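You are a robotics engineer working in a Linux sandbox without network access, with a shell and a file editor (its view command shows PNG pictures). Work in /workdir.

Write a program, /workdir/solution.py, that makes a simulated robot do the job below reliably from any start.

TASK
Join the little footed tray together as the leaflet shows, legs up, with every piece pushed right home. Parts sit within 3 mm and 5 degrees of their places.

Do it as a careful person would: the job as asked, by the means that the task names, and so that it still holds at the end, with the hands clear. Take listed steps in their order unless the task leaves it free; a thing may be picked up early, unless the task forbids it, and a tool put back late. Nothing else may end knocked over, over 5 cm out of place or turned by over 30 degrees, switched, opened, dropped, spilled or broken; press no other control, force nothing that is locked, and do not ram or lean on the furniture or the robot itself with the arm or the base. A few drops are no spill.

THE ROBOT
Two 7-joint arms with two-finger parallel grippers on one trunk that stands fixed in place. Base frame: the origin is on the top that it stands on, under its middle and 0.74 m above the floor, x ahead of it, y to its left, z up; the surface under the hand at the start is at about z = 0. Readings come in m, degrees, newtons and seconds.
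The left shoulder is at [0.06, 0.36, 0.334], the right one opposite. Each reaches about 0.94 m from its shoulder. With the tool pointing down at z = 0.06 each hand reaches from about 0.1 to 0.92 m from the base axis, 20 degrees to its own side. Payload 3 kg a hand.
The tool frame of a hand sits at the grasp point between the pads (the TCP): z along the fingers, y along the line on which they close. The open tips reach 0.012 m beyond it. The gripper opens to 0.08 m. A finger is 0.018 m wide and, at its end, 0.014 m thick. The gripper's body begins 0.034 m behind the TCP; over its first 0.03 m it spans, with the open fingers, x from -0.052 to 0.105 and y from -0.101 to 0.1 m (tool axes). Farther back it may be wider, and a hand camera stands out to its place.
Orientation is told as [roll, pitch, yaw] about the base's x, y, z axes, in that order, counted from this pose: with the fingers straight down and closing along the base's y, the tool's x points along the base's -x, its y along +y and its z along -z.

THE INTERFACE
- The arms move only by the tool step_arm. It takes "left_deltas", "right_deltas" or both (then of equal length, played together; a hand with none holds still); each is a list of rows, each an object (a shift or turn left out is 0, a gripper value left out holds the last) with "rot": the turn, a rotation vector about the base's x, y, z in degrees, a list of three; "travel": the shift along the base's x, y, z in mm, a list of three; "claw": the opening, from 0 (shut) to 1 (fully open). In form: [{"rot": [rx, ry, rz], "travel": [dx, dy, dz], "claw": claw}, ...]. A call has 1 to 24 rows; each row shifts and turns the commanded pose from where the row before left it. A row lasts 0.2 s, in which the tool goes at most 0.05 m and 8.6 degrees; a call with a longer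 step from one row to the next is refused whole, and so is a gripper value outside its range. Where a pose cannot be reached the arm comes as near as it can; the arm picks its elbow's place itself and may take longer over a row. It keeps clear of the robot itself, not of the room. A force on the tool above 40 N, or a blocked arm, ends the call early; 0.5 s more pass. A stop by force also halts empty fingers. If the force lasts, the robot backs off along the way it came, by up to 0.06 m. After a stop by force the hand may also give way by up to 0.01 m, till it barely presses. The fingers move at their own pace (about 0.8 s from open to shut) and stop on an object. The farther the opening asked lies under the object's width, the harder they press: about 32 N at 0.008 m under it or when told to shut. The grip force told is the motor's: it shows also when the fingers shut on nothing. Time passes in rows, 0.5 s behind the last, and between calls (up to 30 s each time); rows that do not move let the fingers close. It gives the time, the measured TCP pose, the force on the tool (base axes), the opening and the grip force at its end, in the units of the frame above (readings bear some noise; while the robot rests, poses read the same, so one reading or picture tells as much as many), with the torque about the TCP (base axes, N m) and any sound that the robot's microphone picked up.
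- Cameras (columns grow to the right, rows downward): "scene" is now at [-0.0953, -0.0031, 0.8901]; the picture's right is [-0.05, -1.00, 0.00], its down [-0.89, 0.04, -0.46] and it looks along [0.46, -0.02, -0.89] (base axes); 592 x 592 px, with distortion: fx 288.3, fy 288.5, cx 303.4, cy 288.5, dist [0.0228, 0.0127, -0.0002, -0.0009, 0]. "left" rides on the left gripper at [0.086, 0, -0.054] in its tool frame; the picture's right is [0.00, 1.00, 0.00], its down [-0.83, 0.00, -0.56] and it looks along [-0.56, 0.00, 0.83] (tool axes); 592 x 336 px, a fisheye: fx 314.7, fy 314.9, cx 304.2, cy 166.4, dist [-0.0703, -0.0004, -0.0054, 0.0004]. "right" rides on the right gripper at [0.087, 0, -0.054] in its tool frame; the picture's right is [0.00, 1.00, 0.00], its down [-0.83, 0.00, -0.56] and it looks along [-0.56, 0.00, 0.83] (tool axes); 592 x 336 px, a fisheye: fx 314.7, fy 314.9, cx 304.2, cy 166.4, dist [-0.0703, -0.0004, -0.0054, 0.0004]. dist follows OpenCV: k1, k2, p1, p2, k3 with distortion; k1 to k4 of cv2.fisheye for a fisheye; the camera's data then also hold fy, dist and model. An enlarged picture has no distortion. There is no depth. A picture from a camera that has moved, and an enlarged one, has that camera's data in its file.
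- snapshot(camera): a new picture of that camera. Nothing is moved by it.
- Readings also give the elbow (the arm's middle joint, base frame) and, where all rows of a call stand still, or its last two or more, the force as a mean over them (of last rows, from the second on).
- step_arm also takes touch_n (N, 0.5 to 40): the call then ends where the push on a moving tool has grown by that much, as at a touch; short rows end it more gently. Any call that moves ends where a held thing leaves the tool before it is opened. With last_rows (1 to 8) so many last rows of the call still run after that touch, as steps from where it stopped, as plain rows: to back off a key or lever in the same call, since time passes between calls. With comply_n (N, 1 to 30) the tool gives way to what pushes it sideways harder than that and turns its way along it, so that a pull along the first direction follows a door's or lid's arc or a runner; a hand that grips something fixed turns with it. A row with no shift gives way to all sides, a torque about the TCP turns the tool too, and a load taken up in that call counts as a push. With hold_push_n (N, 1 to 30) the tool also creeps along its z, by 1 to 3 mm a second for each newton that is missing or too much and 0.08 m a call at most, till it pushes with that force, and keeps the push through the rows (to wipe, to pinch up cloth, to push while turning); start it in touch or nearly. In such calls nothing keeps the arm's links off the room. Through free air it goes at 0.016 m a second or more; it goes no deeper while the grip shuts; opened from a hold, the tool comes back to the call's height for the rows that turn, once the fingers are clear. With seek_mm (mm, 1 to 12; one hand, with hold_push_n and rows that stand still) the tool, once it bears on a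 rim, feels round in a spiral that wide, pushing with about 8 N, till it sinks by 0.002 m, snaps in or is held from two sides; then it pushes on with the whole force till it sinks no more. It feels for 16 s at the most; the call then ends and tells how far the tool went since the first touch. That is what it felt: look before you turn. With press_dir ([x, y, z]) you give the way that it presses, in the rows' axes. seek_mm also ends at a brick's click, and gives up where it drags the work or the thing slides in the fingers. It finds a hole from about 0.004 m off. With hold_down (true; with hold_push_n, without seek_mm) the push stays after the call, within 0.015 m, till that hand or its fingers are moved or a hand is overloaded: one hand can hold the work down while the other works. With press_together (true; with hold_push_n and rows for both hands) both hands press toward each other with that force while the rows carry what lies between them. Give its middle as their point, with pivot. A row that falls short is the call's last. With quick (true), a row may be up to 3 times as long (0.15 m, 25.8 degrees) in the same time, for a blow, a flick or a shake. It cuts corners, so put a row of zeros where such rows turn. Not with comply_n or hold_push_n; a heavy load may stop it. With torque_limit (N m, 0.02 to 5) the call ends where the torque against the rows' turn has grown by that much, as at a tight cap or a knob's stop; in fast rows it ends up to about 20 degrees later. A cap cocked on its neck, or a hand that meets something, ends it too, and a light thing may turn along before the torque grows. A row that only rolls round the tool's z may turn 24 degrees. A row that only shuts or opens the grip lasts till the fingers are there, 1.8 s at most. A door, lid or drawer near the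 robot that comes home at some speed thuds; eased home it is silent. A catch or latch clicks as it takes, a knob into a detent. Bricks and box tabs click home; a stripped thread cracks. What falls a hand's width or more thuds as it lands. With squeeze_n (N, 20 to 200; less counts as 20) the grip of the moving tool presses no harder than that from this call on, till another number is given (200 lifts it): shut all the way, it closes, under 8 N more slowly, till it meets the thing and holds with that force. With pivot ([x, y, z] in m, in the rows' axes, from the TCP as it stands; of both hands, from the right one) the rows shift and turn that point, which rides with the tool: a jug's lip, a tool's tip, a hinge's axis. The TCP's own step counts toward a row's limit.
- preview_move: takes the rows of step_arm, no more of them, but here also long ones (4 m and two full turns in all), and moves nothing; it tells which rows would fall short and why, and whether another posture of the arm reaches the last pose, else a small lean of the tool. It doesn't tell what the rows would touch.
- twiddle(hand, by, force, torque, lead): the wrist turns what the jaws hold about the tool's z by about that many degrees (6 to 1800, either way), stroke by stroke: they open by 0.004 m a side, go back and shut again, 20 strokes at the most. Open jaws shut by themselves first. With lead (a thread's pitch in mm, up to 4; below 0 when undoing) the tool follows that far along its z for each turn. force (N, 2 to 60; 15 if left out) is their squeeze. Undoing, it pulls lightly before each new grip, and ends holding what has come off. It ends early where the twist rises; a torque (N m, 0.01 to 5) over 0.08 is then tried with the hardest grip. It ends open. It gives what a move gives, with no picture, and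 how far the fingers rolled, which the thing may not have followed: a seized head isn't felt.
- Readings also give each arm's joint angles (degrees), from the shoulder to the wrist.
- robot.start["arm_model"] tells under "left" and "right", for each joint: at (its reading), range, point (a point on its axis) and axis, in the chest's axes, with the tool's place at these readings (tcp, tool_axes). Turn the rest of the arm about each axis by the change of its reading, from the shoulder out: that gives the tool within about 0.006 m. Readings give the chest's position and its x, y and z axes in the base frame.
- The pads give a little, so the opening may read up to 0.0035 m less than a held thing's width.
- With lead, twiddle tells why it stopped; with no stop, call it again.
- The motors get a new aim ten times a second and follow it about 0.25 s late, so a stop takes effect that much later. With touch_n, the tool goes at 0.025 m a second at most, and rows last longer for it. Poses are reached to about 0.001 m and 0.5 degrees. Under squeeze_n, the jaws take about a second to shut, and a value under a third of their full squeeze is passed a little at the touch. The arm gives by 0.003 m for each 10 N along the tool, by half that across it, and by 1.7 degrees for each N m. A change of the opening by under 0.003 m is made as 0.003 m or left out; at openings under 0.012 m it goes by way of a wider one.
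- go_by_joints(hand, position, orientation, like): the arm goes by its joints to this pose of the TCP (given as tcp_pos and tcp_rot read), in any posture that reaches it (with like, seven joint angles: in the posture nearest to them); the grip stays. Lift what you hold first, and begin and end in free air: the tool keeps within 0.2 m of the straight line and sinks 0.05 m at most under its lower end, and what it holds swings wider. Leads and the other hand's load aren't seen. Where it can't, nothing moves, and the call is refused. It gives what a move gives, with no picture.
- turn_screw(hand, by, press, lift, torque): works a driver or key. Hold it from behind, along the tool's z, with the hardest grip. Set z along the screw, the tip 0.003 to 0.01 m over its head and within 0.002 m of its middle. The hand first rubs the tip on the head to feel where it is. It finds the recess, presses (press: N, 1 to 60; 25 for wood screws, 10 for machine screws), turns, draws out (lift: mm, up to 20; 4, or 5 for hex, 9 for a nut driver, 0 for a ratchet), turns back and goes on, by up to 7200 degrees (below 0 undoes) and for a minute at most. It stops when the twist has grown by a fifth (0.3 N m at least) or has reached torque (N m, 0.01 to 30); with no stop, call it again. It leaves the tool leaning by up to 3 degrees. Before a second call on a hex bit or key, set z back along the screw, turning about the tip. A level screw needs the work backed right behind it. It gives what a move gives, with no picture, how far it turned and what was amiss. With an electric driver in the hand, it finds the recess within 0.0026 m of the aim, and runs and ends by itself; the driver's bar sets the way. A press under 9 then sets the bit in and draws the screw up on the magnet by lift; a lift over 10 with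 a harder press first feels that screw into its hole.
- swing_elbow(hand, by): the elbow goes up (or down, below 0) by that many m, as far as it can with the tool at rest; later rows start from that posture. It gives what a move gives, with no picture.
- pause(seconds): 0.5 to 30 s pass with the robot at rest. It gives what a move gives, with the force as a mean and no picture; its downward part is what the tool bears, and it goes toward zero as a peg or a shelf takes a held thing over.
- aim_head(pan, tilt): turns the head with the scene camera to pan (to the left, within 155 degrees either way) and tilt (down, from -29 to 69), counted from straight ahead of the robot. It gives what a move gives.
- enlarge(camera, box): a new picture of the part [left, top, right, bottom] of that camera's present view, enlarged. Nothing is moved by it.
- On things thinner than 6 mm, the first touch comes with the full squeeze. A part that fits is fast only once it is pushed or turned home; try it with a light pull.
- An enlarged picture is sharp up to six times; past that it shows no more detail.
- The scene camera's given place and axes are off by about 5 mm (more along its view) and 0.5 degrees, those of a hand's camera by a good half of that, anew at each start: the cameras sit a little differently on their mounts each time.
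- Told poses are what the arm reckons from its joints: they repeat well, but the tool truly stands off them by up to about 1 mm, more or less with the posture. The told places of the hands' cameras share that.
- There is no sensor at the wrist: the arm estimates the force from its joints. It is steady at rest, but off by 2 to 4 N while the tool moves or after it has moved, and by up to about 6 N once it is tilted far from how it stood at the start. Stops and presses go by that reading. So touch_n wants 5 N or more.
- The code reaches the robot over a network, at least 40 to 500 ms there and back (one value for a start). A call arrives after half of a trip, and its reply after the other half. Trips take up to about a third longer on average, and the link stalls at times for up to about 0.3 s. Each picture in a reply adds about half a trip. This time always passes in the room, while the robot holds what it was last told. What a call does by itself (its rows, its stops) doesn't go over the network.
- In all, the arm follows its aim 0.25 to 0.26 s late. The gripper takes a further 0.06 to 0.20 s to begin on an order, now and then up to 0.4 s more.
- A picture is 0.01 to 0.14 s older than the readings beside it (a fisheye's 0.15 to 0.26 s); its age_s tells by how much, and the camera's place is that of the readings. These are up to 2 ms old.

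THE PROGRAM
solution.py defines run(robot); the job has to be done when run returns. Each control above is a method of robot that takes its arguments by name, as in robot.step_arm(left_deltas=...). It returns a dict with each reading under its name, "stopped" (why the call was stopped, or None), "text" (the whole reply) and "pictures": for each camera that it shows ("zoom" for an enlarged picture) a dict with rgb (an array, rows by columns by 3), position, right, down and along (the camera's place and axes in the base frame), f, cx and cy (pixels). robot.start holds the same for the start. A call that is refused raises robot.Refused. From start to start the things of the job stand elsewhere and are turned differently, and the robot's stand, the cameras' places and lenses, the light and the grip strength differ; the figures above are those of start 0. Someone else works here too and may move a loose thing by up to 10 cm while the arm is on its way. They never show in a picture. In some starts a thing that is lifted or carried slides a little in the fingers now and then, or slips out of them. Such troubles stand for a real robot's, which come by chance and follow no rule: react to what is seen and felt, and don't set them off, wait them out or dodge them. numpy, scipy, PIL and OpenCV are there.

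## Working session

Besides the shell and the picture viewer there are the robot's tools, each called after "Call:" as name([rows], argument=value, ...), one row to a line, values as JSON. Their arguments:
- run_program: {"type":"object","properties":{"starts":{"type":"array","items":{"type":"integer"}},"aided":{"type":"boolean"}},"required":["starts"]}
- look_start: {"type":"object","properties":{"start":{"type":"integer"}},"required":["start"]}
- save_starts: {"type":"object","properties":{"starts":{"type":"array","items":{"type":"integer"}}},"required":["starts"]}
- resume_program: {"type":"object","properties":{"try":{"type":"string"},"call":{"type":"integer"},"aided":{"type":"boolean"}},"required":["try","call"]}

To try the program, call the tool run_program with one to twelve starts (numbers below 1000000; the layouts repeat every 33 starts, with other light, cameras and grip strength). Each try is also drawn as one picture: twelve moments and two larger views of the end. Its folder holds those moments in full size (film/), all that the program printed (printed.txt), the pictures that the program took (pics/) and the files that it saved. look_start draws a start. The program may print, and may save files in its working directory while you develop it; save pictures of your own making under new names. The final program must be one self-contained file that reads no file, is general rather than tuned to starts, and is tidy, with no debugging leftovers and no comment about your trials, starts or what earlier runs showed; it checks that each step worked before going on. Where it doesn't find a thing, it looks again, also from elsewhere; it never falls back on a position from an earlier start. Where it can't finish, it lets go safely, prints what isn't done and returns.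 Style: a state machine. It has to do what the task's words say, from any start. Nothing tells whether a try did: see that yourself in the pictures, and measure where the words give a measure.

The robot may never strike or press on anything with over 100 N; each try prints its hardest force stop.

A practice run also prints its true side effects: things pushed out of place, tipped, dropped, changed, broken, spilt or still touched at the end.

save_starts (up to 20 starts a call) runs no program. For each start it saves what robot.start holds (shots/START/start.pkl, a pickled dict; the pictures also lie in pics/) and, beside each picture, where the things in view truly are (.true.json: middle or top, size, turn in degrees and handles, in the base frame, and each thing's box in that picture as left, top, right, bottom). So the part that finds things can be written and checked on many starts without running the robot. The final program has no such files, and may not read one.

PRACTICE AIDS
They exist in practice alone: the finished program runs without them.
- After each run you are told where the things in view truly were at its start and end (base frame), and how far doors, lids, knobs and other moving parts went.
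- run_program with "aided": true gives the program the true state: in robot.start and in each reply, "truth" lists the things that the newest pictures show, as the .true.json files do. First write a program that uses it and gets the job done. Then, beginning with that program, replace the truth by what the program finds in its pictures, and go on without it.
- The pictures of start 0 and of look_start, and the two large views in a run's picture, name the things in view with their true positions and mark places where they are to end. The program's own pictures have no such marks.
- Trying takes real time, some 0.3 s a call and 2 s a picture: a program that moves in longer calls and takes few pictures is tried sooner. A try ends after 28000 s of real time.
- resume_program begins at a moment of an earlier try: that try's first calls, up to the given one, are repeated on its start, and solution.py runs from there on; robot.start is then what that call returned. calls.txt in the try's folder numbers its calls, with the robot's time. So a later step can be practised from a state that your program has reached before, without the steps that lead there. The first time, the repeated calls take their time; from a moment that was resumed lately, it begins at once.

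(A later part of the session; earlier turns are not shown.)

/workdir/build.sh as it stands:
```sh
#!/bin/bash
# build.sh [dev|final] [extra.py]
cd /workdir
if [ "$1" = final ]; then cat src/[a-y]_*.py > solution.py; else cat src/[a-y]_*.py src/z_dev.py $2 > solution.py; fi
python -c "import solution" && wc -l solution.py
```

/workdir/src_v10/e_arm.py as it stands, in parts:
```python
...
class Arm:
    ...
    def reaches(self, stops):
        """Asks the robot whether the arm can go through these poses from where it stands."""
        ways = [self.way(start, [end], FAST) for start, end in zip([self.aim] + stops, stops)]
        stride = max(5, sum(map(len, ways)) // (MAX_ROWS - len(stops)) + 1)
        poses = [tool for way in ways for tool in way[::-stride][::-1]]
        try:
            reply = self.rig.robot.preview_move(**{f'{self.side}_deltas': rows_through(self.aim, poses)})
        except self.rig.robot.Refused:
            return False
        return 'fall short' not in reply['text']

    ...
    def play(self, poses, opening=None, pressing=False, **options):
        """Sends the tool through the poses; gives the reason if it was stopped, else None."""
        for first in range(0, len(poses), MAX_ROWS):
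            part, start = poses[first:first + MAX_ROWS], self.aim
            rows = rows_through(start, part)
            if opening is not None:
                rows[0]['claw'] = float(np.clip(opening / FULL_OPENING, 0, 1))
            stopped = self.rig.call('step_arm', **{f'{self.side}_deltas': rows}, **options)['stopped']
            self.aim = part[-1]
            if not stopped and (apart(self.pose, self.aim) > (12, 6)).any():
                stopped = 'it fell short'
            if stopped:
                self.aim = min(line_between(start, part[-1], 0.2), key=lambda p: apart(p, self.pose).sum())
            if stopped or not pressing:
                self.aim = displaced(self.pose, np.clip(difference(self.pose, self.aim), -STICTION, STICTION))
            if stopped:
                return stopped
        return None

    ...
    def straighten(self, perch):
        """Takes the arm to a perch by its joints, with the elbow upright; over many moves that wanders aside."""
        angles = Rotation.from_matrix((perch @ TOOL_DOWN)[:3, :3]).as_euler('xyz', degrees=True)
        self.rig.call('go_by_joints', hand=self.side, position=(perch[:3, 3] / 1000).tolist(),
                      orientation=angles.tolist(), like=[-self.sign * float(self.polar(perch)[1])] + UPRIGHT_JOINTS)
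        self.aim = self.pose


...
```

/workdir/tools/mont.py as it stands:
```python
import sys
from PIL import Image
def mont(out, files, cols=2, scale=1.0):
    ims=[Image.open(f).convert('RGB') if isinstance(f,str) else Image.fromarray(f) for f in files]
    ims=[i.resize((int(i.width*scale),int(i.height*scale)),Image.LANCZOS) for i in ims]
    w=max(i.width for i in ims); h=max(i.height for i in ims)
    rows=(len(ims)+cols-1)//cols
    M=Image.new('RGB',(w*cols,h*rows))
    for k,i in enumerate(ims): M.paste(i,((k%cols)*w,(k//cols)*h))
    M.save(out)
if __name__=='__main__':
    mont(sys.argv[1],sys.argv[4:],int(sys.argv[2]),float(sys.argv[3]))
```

```bash
cd /workdir && cat runs/050_start115/pics/$(ls runs/050_start115/pics | grep json | sed -n 60p); ls runs/050_start115/film; cat src/f_plan.py
```

```text
{"position": [0.5818, -0.2793, 0.2287], "right": [-0.9995, -0.0303, -0.0043], "down": [-0.0275, 0.8264, 0.5625], "along": [-0.0135, 0.5623, -0.8268], "f": 406.6, "cx": 315.5, "cy": 291.9, "age_s": 0.212}00_0s.png
01_40s.png
02_104s.png
03_181s.png
04_289s.png
05_450s.png
06_692s.png
07_864s.png
08_1072s.png
09_1321s.png
10_1667s.png
11_2045s.png


# ---------------------------------------------------------------------------------------------
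# Planning: which hand takes which piece, how, and where to
# ---------------------------------------------------------------------------------------------

MAX_STRAIN = 3.0  # beyond it, the robot is not even asked whether it reaches a pose
SAFE_HEIGHT = 155.0  # of the tool: its fingers are then above every piece, wherever it stands
PALM_ROOM, FINGER_ROOM, TRAVEL_ROOM = 4.0, 1.2, 18.0
GRIP_SLACK = 2.2  # how much of that room a grip may lose by turning out other than planned
LOAD_ROOM = 30.0  # round a carried piece, which may slide in the fingers
HOME = 1.8  # how far above its place a piece may seem to be and still count as right home

Grasp = namedtuple('Grasp', 'cost tool hold opening')
Seat = namedtuple('Seat', 'place goal')  # the goal is the piece's pose in the panel's frame
Job = namedtuple('Job', 'arm piece grasp target place', defaults=(None, None))  # the target is a tool pose
Handover = namedtuple('Handover', 'where job')  # the piece's pose in the air; the taker's job from there
CELL = 5.0
GRID = np.stack(np.meshgrid(np.arange(0, 1000, CELL), np.arange(-900, 900, CELL), indexing='ij'), -1)
DICE = np.random.default_rng(0)


def up_to(count, items):
    return itertools.islice(items, count)


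def raised(frame, height):
    return shift(z=max(height - frame[2, 3], 0)) @ frame


def backed(tool, distance):
    return tool @ shift(z=-distance)


def retreat(tool):
    """The two stops on the hand's way back after letting go."""
    return [backed(tool, 35), shift(z=15) @ backed(tool, 65)]


def stand_off(tool):
    """Where the hand stops to look before it goes in along its own axis."""
    return backed(tool, np.clip((SAFE_HEIGHT - tool[2, 3]) / max(-tool[2, 2], 0.3), 70, 170))


def righted(kind, where, hold):
    """The pose of a piece that leans in its holder or its joint, once the fingers have stood it up."""
    closing = where[:3, :3] @ hold.axis
    if not kind.footed or where[2, 2] < 0.9 or hold.axis is Z:
        return where
    return pose(where[:3, 3], (swing(closing, closing * [1, 1, 0]) @ where)[:3, :3])


def squared(grip, hold, askew=False):
    """A piece's pose in the tool's frame, once the fingers have squared it up between them."""
    point, axis = transform(grip, hold.point), grip[:3, :3] @ hold.axis
    aligned = axis * [0, 1, 1] if askew else np.sign(axis[1]) * Y
    return shift(*point * [1, 0, 1]) @ swing(axis, aligned) @ shift(*-point) @ grip


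def blinding(kind, where, tool):
    """Whether a grasp brings the piece so near to the hand's camera that it hides most of the view."""
    lens = transform(inverse(where) @ tool, HAND_CAMERA)
    return np.linalg.norm(lens - np.clip(lens, *kind.shape.bounds)) < 30


def grasps(kind, where):
    """Ways to take a piece at this pose from above, whether or not there is room for them."""
    found = []
    for hold, sign in itertools.product(kind.holds, (1, -1)):
        frame = righted(kind, where, hold)
        closing = sign * frame[:3, :3] @ hold.axis
        slope = abs(90 - angle_between(closing, Z))
        if slope > 50:
            continue
        for ease in (0, 0.35, 0.7, 1) if slope > 4 else (0,):
            across = unit(closing * [1, 1, 1 - ease])
            down = unit(across * across[2] - Z)
            upright = pose(transform(frame, hold.point), np.c_[np.cross(across, down), across, down])
            end_unseen = hold.point[0] * (frame[:3, 0] @ upright[:3, 0]) < 0
            for pitch in (0, -15, 15, -30, 30, -45, 45, -58, 58):
                tool = upright @ turn(Y, pitch)
                cost = hold.cost + end_unseen + 1.5 * blinding(kind, frame, tool) + abs(pitch) / 150 + ease * slope / 30
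                found.append(Grasp(cost, tool, hold, hold.width + 20))
    return found


def fitted_in(arm, grasp, piece, obstacles):
    """The grasp as deep and as wide open as there is room for; None if there is none."""
    width, pinched = grasp.hold.width, Piece(piece.kind, righted(piece.kind, piece.pose, grasp.hold))
    near = [thing for thing in obstacles if clearance(fingers_shape(50), grasp.tool, [thing]) < 60]
    for tool in (backed(grasp.tool, distance) for distance in range(15)):
        if (clearance(fingers_shape(width), tool, near) < FINGER_ROOM
                or any(clearance(pad, tool, [pinched]) > -0.2 for pad in pad_shapes(width))):
            continue
        way_in = [backed(tool, distance) for distance in (0, 15, 35, 60, 100)]
        for spare in (20, 30, 13, 8):
            if clearance(fingers_shape(width + spare), way_in, near + [piece]) >= FINGER_ROOM:
                ways = way_in + [stand_off(tool)] + [shift(z=height) @ tool for height in (30, 70, 130)]
                if min(arm.room(ways, obstacles), arm.room(way_in, [piece])) < PALM_ROOM:
                    return None
                return grasp._replace(tool=tool, opening=width + spare)
    return None


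def has_room(arm, tool, width, obstacles, slack=0.0):
    """Whether the hand can come down to this pose, open there and back off."""
    way = [shift(z=height) @ tool for height in (0, 20, 45, 80, 130)] + retreat(tool)
    return (clearance(fingers_shape(round(width) + 14), way, obstacles) >= FINGER_ROOM - slack
            and arm.room(way, obstacles) >= PALM_ROOM - slack)


def lift_strain(arm, tools):
    """The strain at the tool poses, above them and behind them, whichever is most."""
    return arm.strain([tools, shift(z=110) @ tools, retreat(tools)[1]]).max(0)


def grip_of(job):
    """The piece's pose in the tool's frame, once it is grasped."""
    return squared(inverse(job.grasp.tool) @ job.piece.pose, job.grasp.hold)


def hesitation(piece):
    """A random cost that grows with the failures at a piece, so that other ways get their turn."""
    return piece.failures * DICE.uniform(0.1, 0.5)


def on_grid(values, points):
    """The values of a map over GRID under the points."""
    cells = np.clip(np.round((points[..., :2] - GRID[0, 0]) / CELL).astype(int), 0, np.array(values.shape) - 1)
    return values[cells[..., 0], cells[..., 1]]


def rest_poses(piece, grip, width):
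    """A held piece lowered to the ground at the origin: on a face that the fingers leave free, or as it hangs."""
    hanging, length = TOOL_DOWN @ grip, piece.kind.long_axis
    level = swing(piece.pose[:3, :3] @ length, piece.pose[:3, :3] @ length * [1, 1, 0]) @ piece.pose
    faces = [face for face in np.r_[np.eye(3), -np.eye(3)] if face @ length == 0 or face @ length * length[2] > 0]
    poses = [swing(hanging[:3, :3] @ face, Z) @ hanging for face in faces]
    for where in sorted(poses, key=lambda where: lean(where @ inverse(grip)))[:2] + [level]:
        corners = transform(where, piece.shape.corners)
        where = shift(*-corners.mean(0)[:2], -corners[:, 2].min()) @ where
        jutting = 2 * FINGER_ROOM - clearance(fingers_shape(round(width) + 14), where @ inverse(grip), [TABLE])
        if jutting < 16:
            yield shift(z=max(jutting, 0)) @ where


def fingertip_poses(thing):
    """Tool poses that set the shut fingertips on top of a thing, the most central and upright first."""
    frame, length = thing.pose @ lengthwise(thing), np.ptp(thing.shape.corners, axis=0).max()
    for share, pitch, yaw in itertools.product((0, -0.2, 0.2, -0.35, 0.35), (0, -25, 25), range(0, 360, 30)):
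        above = transform(frame, share * length * X) + 200 * Z
        top = above - cast(above, -Z[None], [thing])[0][0] * Z
        if np.isfinite(top).all():
            yield (shift(*top) @ turn(Z, heading(frame[:, 0]) + yaw) @ TOOL_DOWN @ turn(Y, pitch)
                   @ shift(9 * np.sign(pitch), 0, -FINGER_TIP))


def meeting_poses(giver, taker, giver_tool, taker_tool):
    """Poses in the air for a piece with two tools on it (given in its frame), easiest first."""
    wrists = [transform(tool, -200 * Z) for tool in (giver_tool, taker_tool)]
    up = unit(-giver_tool[:3, 2] - taker_tool[:3, 2])
    leftward = unit(np.cross(np.cross(up, (wrists[0] - wrists[1]) * giver.sign), up))
    frame = pose((giver_tool[:3, 3] + taker_tool[:3, 3]) / 2, np.c_[np.cross(leftward, up), leftward, up])
    poses = np.array([shift(x, y, z) @ turn(Z, yaw) @ inverse(frame) for x in (560, 480, 400) for y in (-90, 0, 90)
                      for z in (230, 280, 330) for yaw in (-25, 0, 25)])
    strains = np.maximum(giver.strain(poses @ giver_tool), taker.strain(poses @ taker_tool))
    return [poses[n] for n in np.argsort(strains + poses[:, 2, 3] / 2000) if strains[n] < 0.8]


def hands_part(giver_tool, giver_gap, taker_tool, taker_gap):
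    """Whether two hands on one piece keep clear of each other, also on their ways in and out."""
    for tool, gap, other, other_gap in ((giver_tool, giver_gap, taker_tool, taker_gap),
                                        (taker_tool, taker_gap, giver_tool, giver_gap)):
        way = [backed(tool, distance) for distance in (0, 20, 45, 80)]
        still = [Thing('palm', PALM, other), Thing('fingers', fingers_shape(round(other_gap)), other)]
        if min(clearance(shape, way, still) for shape in (PALM, fingers_shape(round(gap)))) < 6:
            return False
    return True


class Bench:
    """What is known to be where, and what follows from it for the hands."""

    def __init__(self):
        self.panel, self.boards, self.leaflet, self.pieces = None, [], None, []

    def things(self, *without):
        everything = [self.panel, self.leaflet] + self.boards + [p for p in self.pieces if not p.lost]
        return [thing for thing in everything if thing and thing not in without]

    def obstacles(self, *without):
        return self.things(*without) + [TRUNK, TABLE]

    def tray(self):
        return [self.panel] + [piece for piece in self.pieces if piece.place is not None]

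    def stocked(self, board):
        """The board with the pieces that are still on their stands."""
        return [board] + [piece for piece in self.loose()
                          if any(coincide(piece, piece.pose, board.pose @ where, 4, 8) for where in piece.kind.shelf)]

    def lost(self, kind=None):
        return [piece for piece in self.pieces if piece.lost and kind in (None, piece.kind)]

    def strays(self):
        """The loose pieces that lie on the tray."""
        space = Thing('tray', TRAY_SPACE, self.panel.pose)
        return [piece for piece in self.loose() if clearance(piece.shape, piece.pose, [space]) < 0]

    def loose(self, kind=None):
        return [p for p in self.pieces if p.place is None and not p.lost and kind in (None, p.kind)]

    def seats(self, kind):
        taken = [piece.place for piece in self.pieces if piece.kind is kind]
        return [Seat(place, where @ spin) for place, where in enumerate(kind.places) if place not in taken
                for spin in kind.symmetries]

    def vacancies(self, kind):
        """The poses of the free places and of the empty stands."""
        stands = [board.pose @ where for board in self.boards for where in kind.shelf]
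        return ([self.panel.pose @ seat.goal for seat in self.seats(kind)[::len(kind.symmetries)]]
                + [where for where in stands if not any(coincide(p, p.pose, where) for p in self.loose(kind))])

    def next_kind(self):
        return next((kind for kind in LEAFLET_ORDER if self.seats(kind)), None)

    def misfit(self, piece):
        """The seat nearest to where the piece is, and how far its worst corner is from there."""
        kind, local = piece.kind, inverse(self.panel.pose) @ piece.pose
        seats = [Seat(place, where @ spin) for place, where in enumerate(kind.places) for spin in kind.symmetries]
        errors = [transform(local, kind.shape.corners) - transform(seat.goal, kind.shape.corners) for seat in seats]
        best = int(np.argmin([np.linalg.norm(error, axis=1).max() for error in errors]))
        return seats[best], errors[best]

    def seat_of(self, piece, height, top=np.inf):
        """The seat that the piece is in: no corner (up to its own height top) is more than height above home."""
        seat, errors = self.misfit(piece)
        errors = errors[piece.shape.corners[:, 2] < top]
        inside = np.linalg.norm(errors[:, :2], axis=1).max() < 5.0 and -3.5 < errors[:, 2].max() < height
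        return seat if inside and not piece.lost else None

    def joint_of(self, piece):
        """The seat in whose joint a piece of the present step sticks, be it askew or not right home."""
        return self.seat_of(piece, piece.kind.bite, top=15) if piece.kind is self.next_kind() else None

    def book(self, piece, height=HOME):
        """Notes whether the piece is joined: that is, whether it sits right home in a place."""
        seat, piece.place = self.seat_of(piece, height), None
        if seat:
            piece.place, piece.pose = seat.place, self.panel.pose @ seat.goal

    def burdens(self, piece):
        """The other loose pieces that are in the way of lifting this one."""
        lifted = [shift(z=height) @ piece.pose for height in (6, 15, 30)]
        return [other for other in self.loose()
                if other is not piece and clearance(piece.shape, lifted, [other]) < -1.5]

    def blockers(self, arms, piece):
        """The loose pieces that lie on a piece, or else the fewest without which it could be taken."""
        near = [other for other in self.loose()
                if other is not piece and clearance(piece.shape, piece.pose, [other]) < 95]
        found = self.burdens(piece)
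        for count in (1, 2, 3):
            if not found and any(self.takings(arms, [piece], *near)):
                groups = [group for group in itertools.combinations(near, count)
                          if any(self.takings(arms, [piece], *group))]
                found = [other for other in near if any(other in group for group in groups)]
        return found

    def seat_strains(self, arm, kind, grips):
        """The free seats, the tool's pose at each for each grip, and the strain there."""
        seats = self.seats(kind)
        tools = self.panel.pose @ np.array([seat.goal for seat in seats]) @ inverse(grips)[:, None]
        return seats, tools, lift_strain(arm, tools)

    def placements(self, arm, piece, grip, width, preferred=None, slack=0.0):
        """The seats that a piece can be brought to with this grip, with the tool's pose there, best first."""
        seats, (tools,), (strains,) = self.seat_strains(arm, piece.kind, [grip])
        costs = strains + [0.6 * (seat.place != preferred) for seat in seats]
        others = [other for other in self.loose() if other is not piece]
        return ((seats[n], tools[n]) for n in np.argsort(costs)
                if strains[n] < MAX_STRAIN and has_room(arm, tools[n], width, self.obstacles(piece), slack)
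                and clearance(piece.shape, [shift(z=z) @ tools[n] @ grip for z in (0, 30, 60)], others) > 2)

    def ranked_jobs(self, arms, pieces):
        """Jobs that take a piece to a place in one go, cheapest first, whether or not there is room."""
        options, table = [], np.full((len(pieces), len(pieces[0].kind.places)), 12.0)
        for (row, piece), arm in itertools.product(enumerate(pieces), arms):
            ways = grasps(piece.kind, piece.pose)
            tools = np.array([grasp.tool for grasp in ways])
            seats, ends, strains = self.seat_strains(arm, piece.kind, inverse(tools) @ piece.pose)
            at_piece = lift_strain(arm, tools)[:, None]
            costs = strains + at_piece + np.array([[grasp.cost + hesitation(piece)] for grasp in ways])
            costs += np.linalg.norm(ends[..., :3, 3] - tools[:, None, :3, 3], axis=2) / 1000
            costs += np.abs(tools[:, None, :3, 0] - ends[..., :3, 0]).sum(2) / 30 + lean(ends) / 70
            for way, number in np.argwhere(np.maximum(strains, at_piece) < MAX_STRAIN):
                place = seats[number].place
                options.append((costs[way, number], row, place, arm, ways[way]))
                table[row, place] = min(table[row, place], costs[way, number])
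        shares = set(zip(*linear_sum_assignment(table ** 2)))
        options.sort(key=lambda option: option[0] + 0.6 * (option[1:3] not in shares))
        jobs = {}
        for _, row, place, arm, grasp in options:
            jobs.setdefault((arm, id(grasp)), Job(arm, pieces[row], grasp, place=place))
        return jobs.values()

    def feasible(self, jobs, *ignored):
        """Those of the jobs that the hand has room for, with their grasps fitted in."""
        for job in jobs:
            grasp = fitted_in(job.arm, job.grasp, job.piece, self.obstacles(job.piece, *ignored))
            if grasp:
                yield job._replace(grasp=grasp)

    def takings(self, arms, pieces, *ignored):
        """Jobs that just take one of the pieces up, easiest first."""
        options = []
        for arm, piece in itertools.product(arms, pieces):
            ways = grasps(piece.kind, piece.pose)
            strains = lift_strain(arm, np.array([grasp.tool for grasp in ways]))
            options += [(strain + grasp.cost + hesitation(piece), Job(arm, piece, grasp))
                        for strain, grasp in zip(strains, ways) if strain < MAX_STRAIN]
        return self.feasible((job for _, job in sorted(options, key=lambda option: option[0])), *ignored)

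    def jobs(self, arms, pieces):
        """Ways to go on with one of the pieces, best first: straight to its seat, by way of the other
        hand, by laying it or its neighbour elsewhere, or by dragging it to where it can be taken."""
        free = [piece for piece in pieces if not self.burdens(piece)]
        due = [piece for piece in free if piece.kind is self.next_kind()]
        for job in self.feasible(self.ranked_jobs(arms, due) if due else []):
            for _, tool in up_to(2, self.placements(job.arm, job.piece, grip_of(job), job.grasp.hold.width, job.place)):
                yield job._replace(target=tool)
        for job in up_to(40, self.takings(arms, due)):
            taker = arms[job.arm is arms[0]]
            for where, _ in up_to(1, self.handovers(job.arm, taker, job.piece, grip_of(job), job.grasp.hold.width)):
                yield job._replace(target=where @ inverse(grip_of(job)))
        yield from self.clearings(arms, free)
        for piece in pieces:
            yield from self.clearings(arms, [other for other in self.blockers(arms, piece) if not self.burdens(other)])
        for piece in pieces:
            yield from self.draggings(arms, piece)

    def handovers(self, giver, taker, piece, grip, width):
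        """Ways to pass a piece to the other hand such that this one can bring it to a seat."""
        ways_up = {round(spin[2, 2]): spin for spin in piece.kind.symmetries}.values()
        ways = [grasp._replace(tool=inverse(spin) @ grasp.tool)
                for spin in ways_up for grasp in grasps(piece.kind, spin)]
        _, tools, strains = self.seat_strains(taker, piece.kind, inverse([grasp.tool for grasp in ways]))
        costs = (strains + lean(tools) / 70).min(1) + [grasp.cost for grasp in ways]
        obstacles = self.obstacles(piece)
        for grasp in (ways[n] for n in np.argsort(costs) if strains[n].min() < strains.min() + 1.2):
            if (not hands_part(inverse(grip), width + 14, grasp.tool, grasp.opening)
                    or clearance(PALM, grasp.tool, [Thing('piece', piece.shape, np.eye(4))]) < PALM_ROOM):
                continue
            for seat, target in up_to(1, self.placements(taker, piece, inverse(grasp.tool), grasp.hold.width)):
                for where in meeting_poses(giver, taker, inverse(grip), grasp.tool):
                    hands = (giver, where @ inverse(grip)), (taker, where @ grasp.tool)
                    rooms = (arm.room([tool, backed(tool, 90)], obstacles) for arm, tool in hands)
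                    if clearance(piece.shape, where, obstacles) > 1.5 * LOAD_ROOM and min(rooms) > TRAVEL_ROOM:
                        yield Handover(where, Job(taker, piece, grasp._replace(tool=hands[1][1]), target, seat.place))
                        break

    def on_table(self, points):
        """Whether the points are surely over the table: between the things that stand on it."""
        feet = [transform(thing.pose, thing.shape.corners)[:, :2] for thing in self.things(*self.pieces)]
        return Delaunay(np.concatenate(feet + [ARM_BASES])).find_simplex(points[..., :2]) >= 0

    def ground(self, piece):
        """Maps over GRID: the height, the way to the next step or the table's rim, and that to tall things."""
        eye = 1e5 * Z
        rays = unit(np.c_[GRID.reshape(-1, 2), np.zeros(GRID.size // 2)] - eye)
        heights = (eye[2] + cast(eye, rays, self.obstacles(piece))[0] * rays[:, 2]).reshape(GRID.shape[:2])
        flat = self.on_table(GRID) & (heights < 9) & (ndimage.morphological_gradient(heights, 2) < 1)
        return heights, CELL * ndimage.distance_transform_edt(flat), CELL * ndimage.distance_transform_edt(heights < 45)

    def free_spots(self, arm, piece, grip, width):
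        """Tool poses that lay a held piece in the open, on the table or on a board."""
        heights, margins, openness = self.ground(piece)
        points = np.r_[piece.shape.corners, inner_points(piece.shape, 40, DICE)]
        for rest in rest_poses(piece, grip, width):
            spots = np.array([turn(Z, yaw) @ rest for yaw in range(0, 360, 10)])[DICE.integers(36, size=20000)]
            spots[:, :3, 3] += DICE.choice(np.dstack([GRID, heights])[margins > 12], len(spots))
            under = points @ spots[:, :3, :3].transpose(0, 2, 1) + spots[:, None, :3, 3]
            margin, tools = on_grid(margins, under).min(1), spots @ inverse(grip)
            costs = lift_strain(arm, tools) + np.linalg.norm(spots[:, :2, 3] - piece.middle[:2], axis=1) / 900
            costs -= np.minimum(margin, 35) / 50 + np.minimum(on_grid(openness, under).mean(1), 130) / 100
            for tool in tools[margin > 9][np.argsort(costs[margin > 9])[:250]]:
                if lift_strain(arm, tool) < MAX_STRAIN and has_room(arm, tool, width, self.obstacles(piece)):
                    yield tool

    def clearings(self, arms, pieces):
        """Jobs that lay one of the pieces elsewhere."""
        for job in up_to(10, self.takings(arms, pieces)):
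            for tool in up_to(2, self.free_spots(job.arm, job.piece, grip_of(job), job.grasp.hold.width)):
                yield job._replace(target=tool)

    def carried_by(self, thing):
        """The thing with all that is joined to it."""
        return self.tray() if thing is self.panel else [thing]

    def frees(self, arms, piece, thing, move):
        """Whether the piece could be taken after that move of a thing."""
        group, before = self.carried_by(thing), thing.pose
        move_together(group, move @ before)
        freed = any(self.takings(arms, [piece]))
        move_together(group, before)
        return freed

    def draggings(self, arms, piece):
        """Jobs that draw the piece or the tray along under the shut fingertips, till the piece can be taken."""
        for thing, distance in [(piece, 15), (piece, 30), (piece, 55), (piece, 80), (self.panel, 15), (self.panel, 30),
                                (piece, 120), (piece, 170)]:
            others = self.obstacles(*self.carried_by(thing))
            for bearing in heading((thing.pose @ lengthwise(thing))[:, 0]) + DICE.permutation(range(0, 360, 30)):
                move = shift(*turn(Z, bearing)[:3, 0] * distance)
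                way = line_between(shift(z=3) @ thing.pose, shift(z=3) @ move @ thing.pose, 10)
                if (clearance(thing.shape, way, others) < 0 or not self.on_table(transform(move, thing.middle))
                        or not self.frees(arms, piece, thing, move)):
                    continue
                for tool, arm in itertools.product(fingertip_poses(thing), arms):
                    stops = line_between(tool, move @ tool, 20)
                    if (lift_strain(arm, np.array([tool] + stops)).max() < 1.2
                            and has_room(arm, tool, 0, self.obstacles(thing))
                            and all(has_room(arm, stop, 0, others) for stop in stops)):
                        yield Job(arm, thing, Grasp(0, tool, None, 0), move @ tool)
                        break

    def viewpoints(self, arm, point, distance, count=3):
        """Tool poses from which the hand's camera sees a point, from directions far apart."""
        found = []
        for yaw in range(0, 360, 15):
            tool = shift(*point) @ turn(Z, yaw) @ TOOL_DOWN @ shift(*-(HAND_CAMERA + distance * HAND_CAMERA_AXIS))
            eye = transform(tool, HAND_CAMERA)
            walls = [thing for thing in (self.leaflet, TRUNK) if thing]
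            if (arm.strain(tool) < 0.5 and cast(eye, unit(point - eye)[None], walls)[0][0] > distance
                    and min(arm.room([tool], self.obstacles()),
                            clearance(fingers_shape(80), tool, self.obstacles())) > TRAVEL_ROOM):
                found.append(tool)
        found.sort(key=lambda tool: arm.polar(tool)[5])
        chosen = [found[int(n)] for n in np.unique(np.linspace(0, len(found) - 1, count).round())] if found else []
        ends = [abs(arm.polar(tool)[5] - arm.polar(arm.aim)[5]) for tool in chosen]
        return chosen[::-1] if chosen and ends[-1] < ends[0] else chosen
```

```bash
cd /workdir/runs/050_start115/pics && python ../../../tools/mont.py /tmp/m115.png 4 0.6 333_zoom.png 334_zoom.png 347_zoom.png 348_zoom.png 352_zoom.png 360_zoom.png 361_zoom.png 374_zoom.png 375_zoom.png 387_zoom.png 391_zoom.png 395_zoom.png 578_zoom.png 586_zoom.png 600_zoom.png 604_zoom.png
```

```text
(no output)
```

View /tmp/m115.png

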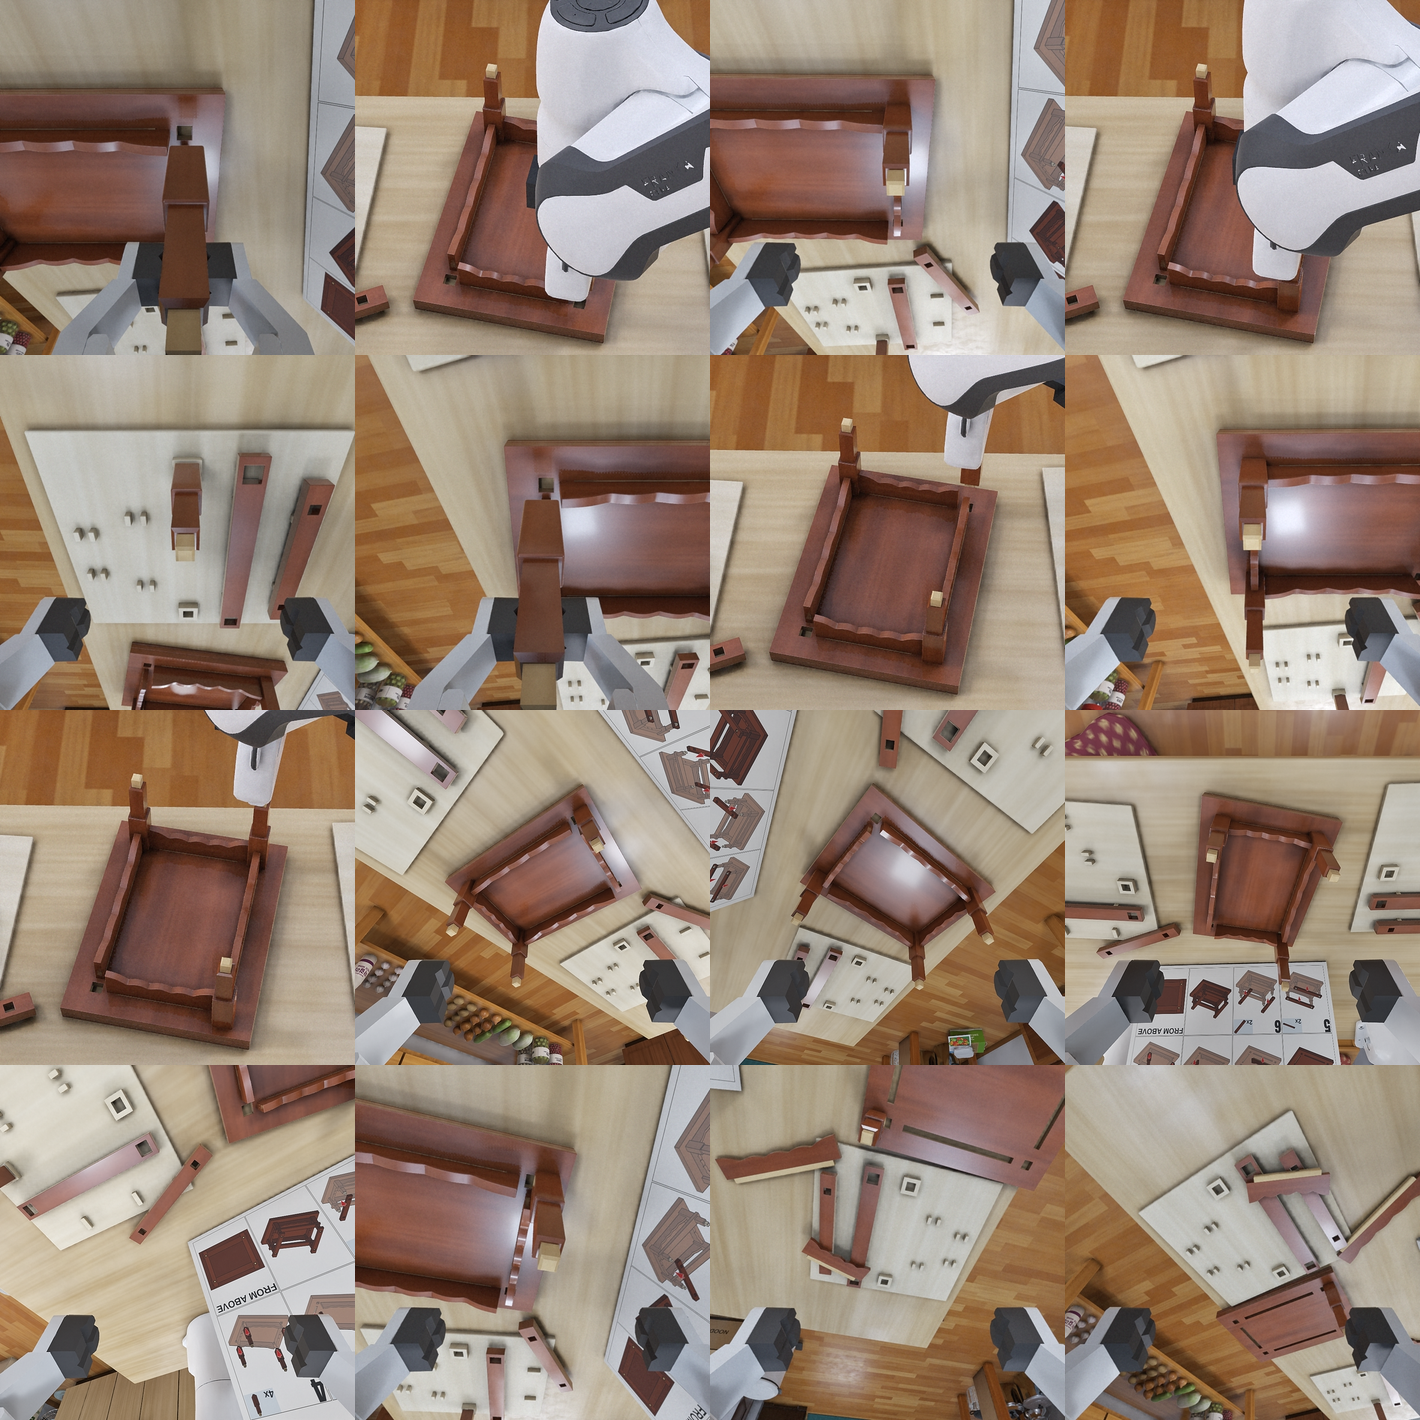

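```bash
cd /workdir && ls runs/050_start117/pics | grep png | tr '\n' ' ' | sed 's/_zoom.png//g' | cut -c1-3500; echo; awk '$2>330 && $2<620' runs/050_start117/calls.txt | awk '{printf "%s:%s:%s ",$1,$2,$4}' | sed 's/step_arm/s/g; s/preview_move/pv/g; s/pause/p/g; s/enlarge/E/g; s/go_by_joints/J/g'
```

```text
000_left.png 000_right.png 000_scene.png 004_scene.png 005 006 007 009_scene.png 010 015 020 025 035 040 045 050 061 062 077 078 089 094 098 107 116 117 131 132 137 141 146 150 159 160 171 172 183 184 197 198 207 216 217 230 231 240 244 249 257 265 266 279 280 287 296 297 310 311 320 325 329 339 343 347 356 368 369 373 382 383 395 396 403 411 412 424 425 430 434 438 446 454 455 467 468 477 485 486 499 500 504 508 512 516 525 526 538 539 546 555 556 568 569 577 581 586 

188:330.6:s 189:331.4:s 190:333.5:s 191:334.9:s 192:335.9:s 193:337.1:s 194:339.1:s 195:340.5:s 196:341.5:p 197:341.6:E 198:341.9:E 199:342.4:pv 200:348.0:s 201:349.4:s 202:349.4:pv 203:354.9:s 204:356.2:s 205:357.3:p 206:357.4:E 207:357.5:pv 208:361.7:s 209:362.8:p 210:362.9:E 211:363.0:pv 212:367.6:s 213:368.6:p 214:368.7:E 215:372.7:pv 216:378.1:s 217:381.2:s 218:381.4:pv 219:386.4:s 220:387.5:p 221:387.6:E 222:388.9:s 223:392.3:s 224:393.7:s 225:395.1:s 226:395.2:pv 227:397.8:s 228:398.9:p 229:398.9:E 230:399.2:E 231:400.7:s 232:402.4:s 233:404.0:s 234:404.8:s 235:406.7:s 236:408.1:s 237:409.1:s 238:410.7:s 239:412.7:s 240:414.1:s 241:415.2:p 242:415.3:E 243:415.6:E 244:416.2:pv 245:421.6:s 246:423.2:s 247:423.3:pv 248:428.1:s 249:429.1:p 250:429.2:E 251:430.9:s 252:434.3:s 253:435.6:s 254:437.0:s 255:437.1:pv 256:440.1:s 257:441.2:p 258:441.3:E 259:441.6:E 260:443.0:s 261:444.7:s 262:446.3:s 263:447.1:s 264:449.1:s 265:450.4:s 266:451.4:s 267:452.6:s 268:454.6:s 269:456.0:s 270:457.1:p 271:457.1:E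 272:457.4:E 273:459.4:p 274:462.0:s 275:462.1:pv 276:466.9:s 277:467.0:pv 278:472.6:s 279:473.9:s 280:475.0:p 281:475.1:E 282:475.2:pv 283:479.4:s 284:480.5:p 285:480.6:E 286:480.7:pv 287:484.9:s 288:485.9:p 289:486.0:E 290:489.9:pv 291:495.3:s 292:498.1:s 293:503.4:J 294:503.6:pv 295:509.0:s 296:510.3:s 297:511.4:p 298:511.5:E 299:511.6:pv 300:515.8:s 301:516.9:p 302:517.0:E 303:517.1:pv 304:521.7:s 305:522.7:p 306:522.8:E 307:526.6:pv 308:532.0:s 309:535.1:s 310:535.3:pv 311:540.7:s 312:542.1:s 313:543.1:p 314:543.2:E 315:544.5:s 316:548.0:s 317:549.3:s 318:551.1:s 319:552.5:s 320:553.9:s 321:554.9:s 322:556.6:s 323:558.6:s 324:560.0:s 325:561.0:p 326:561.1:E 327:561.4:E 328:562.0:pv 329:565.0:s 330:566.0:p 331:566.1:E 332:567.9:s 333:571.3:s 334:572.5:s 335:573.9:s 336:574.0:pv 337:578.0:s 338:579.1:p 339:579.2:E 340:579.4:E 341:580.9:s 342:582.6:s 343:584.1:s 344:584.9:s 345:586.9:s 346:588.3:s 347:589.3:s 348:590.5:s 349:592.5:s 350:593.8:s 351:594.9:p 352:595.0:E 353:595.3:E 354:595.8:pv 355:601.2:s 356:601.3:pv 357:606.1:s 358:607.2:p 359:607.3:E 360:609.1:s 361:612.5:s 362:613.9:s 363:615.2:s 364:615.4:pv 365:619.6:s 
```

```bash
cd /workdir/runs/050_start117/pics && python ../../../tools/mont.py /tmp/m117.png 4 0.6 265_zoom.png 279_zoom.png 280_zoom.png 296_zoom.png 297_zoom.png 310_zoom.png 311_zoom.png 320_zoom.png 325_zoom.png 329_zoom.png 356_zoom.png 368_zoom.png
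```

```text
(no output)
```

View /tmp/m117.png

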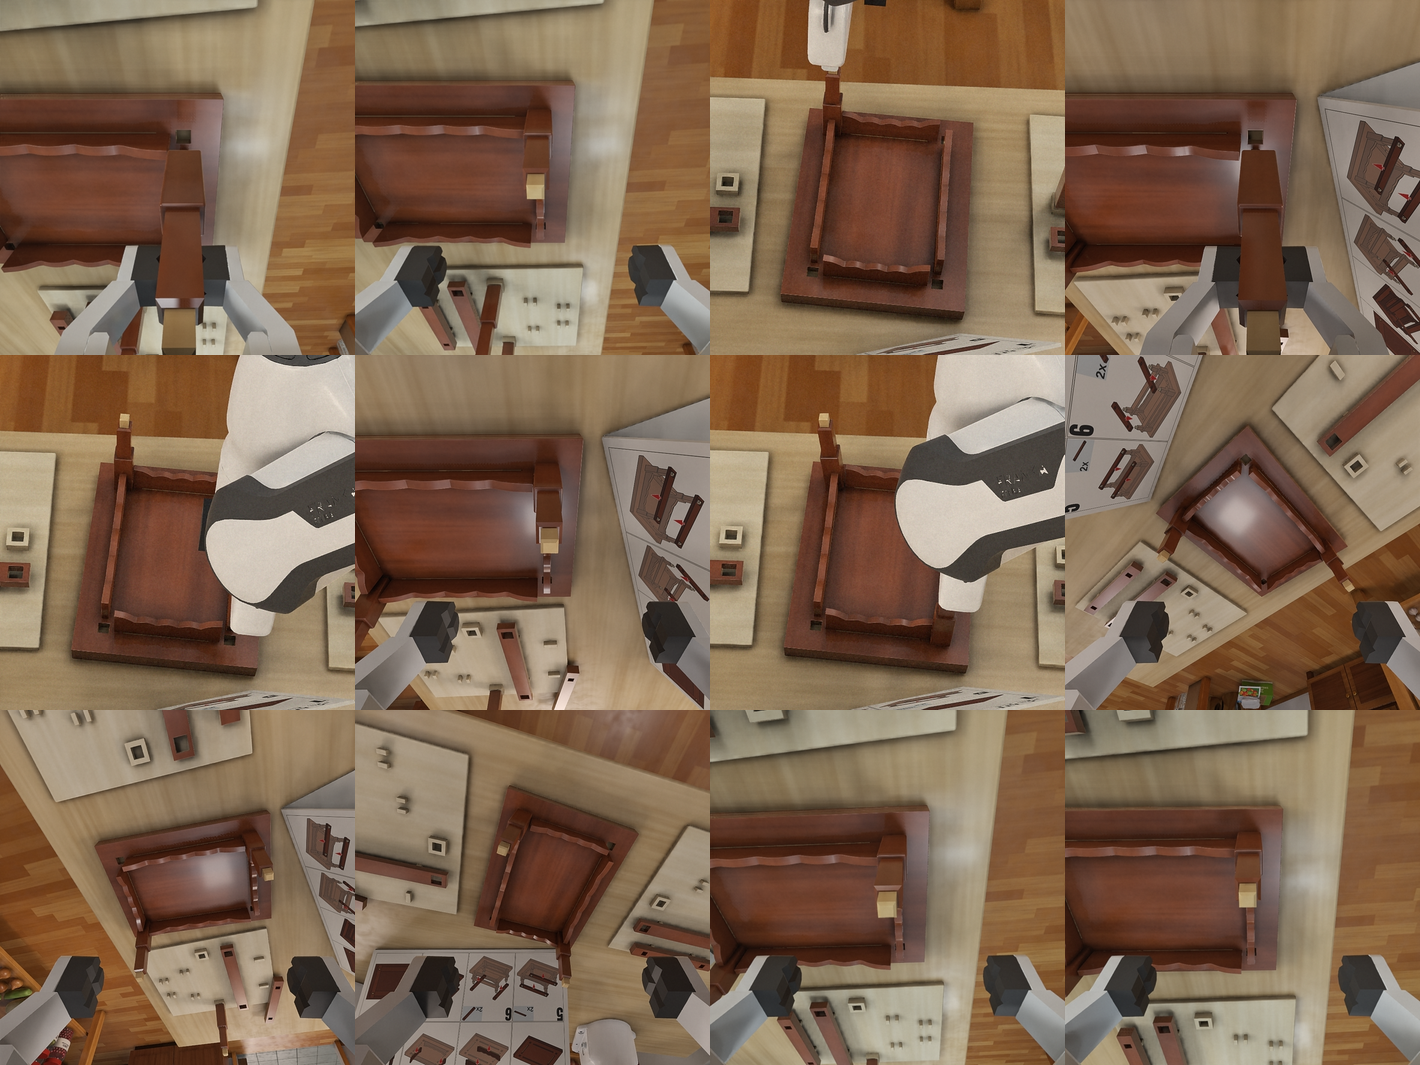

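```bash
cd /workdir && rm -rf src && cp -r src_v9 src && ./build.sh final && cmp solution.py /tmp/final_b.py && echo reverted; ls runs/050_start114/pics | grep png | tr '\n' ' ' | sed 's/_zoom.png//g' | cut -c1-3500; echo; grep -n "go_by\|snapshot" runs/050_start114/calls.txt | tr '\n' ' '
```

```text
2081 solution.py
reverted
000_left.png 000_right.png 000_scene.png 006_scene.png 007 008 009 011_scene.png 012 017 022 027 037 042 047 058 068 069 083 084 094 099 1002 1006 1010 103 113 122 123 137 138 143 147 152 160 169 170 183 184 192 201 202 215 216 226 230 234 243 252 253 265 266 273 281 282 293 294 306 307 315 328 332 336 344 348 352 360 368 369 382 383 389 405 409 414 422 426 431 439 454 458 462 472 476 480 490 498 499 513 518 522 526 530 534 544 552 553 566 567 576 580 584 593 601 602 614 615 623 631 632 644 645 649 653 658 665 673 674 686 687 695 704 705 717 718 722 726 730 736 741 745 749 758 762 767 772 777 781 785 789 793 798 803 808 812 816 820 821 822 823 825 826 830 834 838 842 843 844 848 852 856 864 869 873 881 885 889 896 900 904 913 917 921 925 929 933 940 944 948 957 961 965 972 976 980 987 991 995 

4:4 11.3 s snapshot 8:8 19.9 s snapshot 25:25 47.7 s go_by_joints 41:41 97.1 s go_by_joints 87:87 178.2 s go_by_joints 157:157 298.2 s go_by_joints 187:187 348.5 s go_by_joints 204:204 382.7 s go_by_joints 357:357 631.2 s go_by_joints 389:389 702.9 s go_by_joints 419:419 765.2 s go_by_joints 436:436 802.3 s go_by_joints 488:488 912.3 s go_by_joints 519:519 972.1 s go_by_joints 536:536 1007.1 s go_by_joints 635:635 1177.7 s go_by_joints 678:678 1259.1 s go_by_joints 696:696 1301.2 s go_by_joints 713:713 1342.6 s go_by_joints 743:743 1410.7 s go_by_joints 816:816 1566.3 s go_by_joints 874:874 1683.1 s go_by_joints 890:890 1714.2 s go_by_joints 
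```

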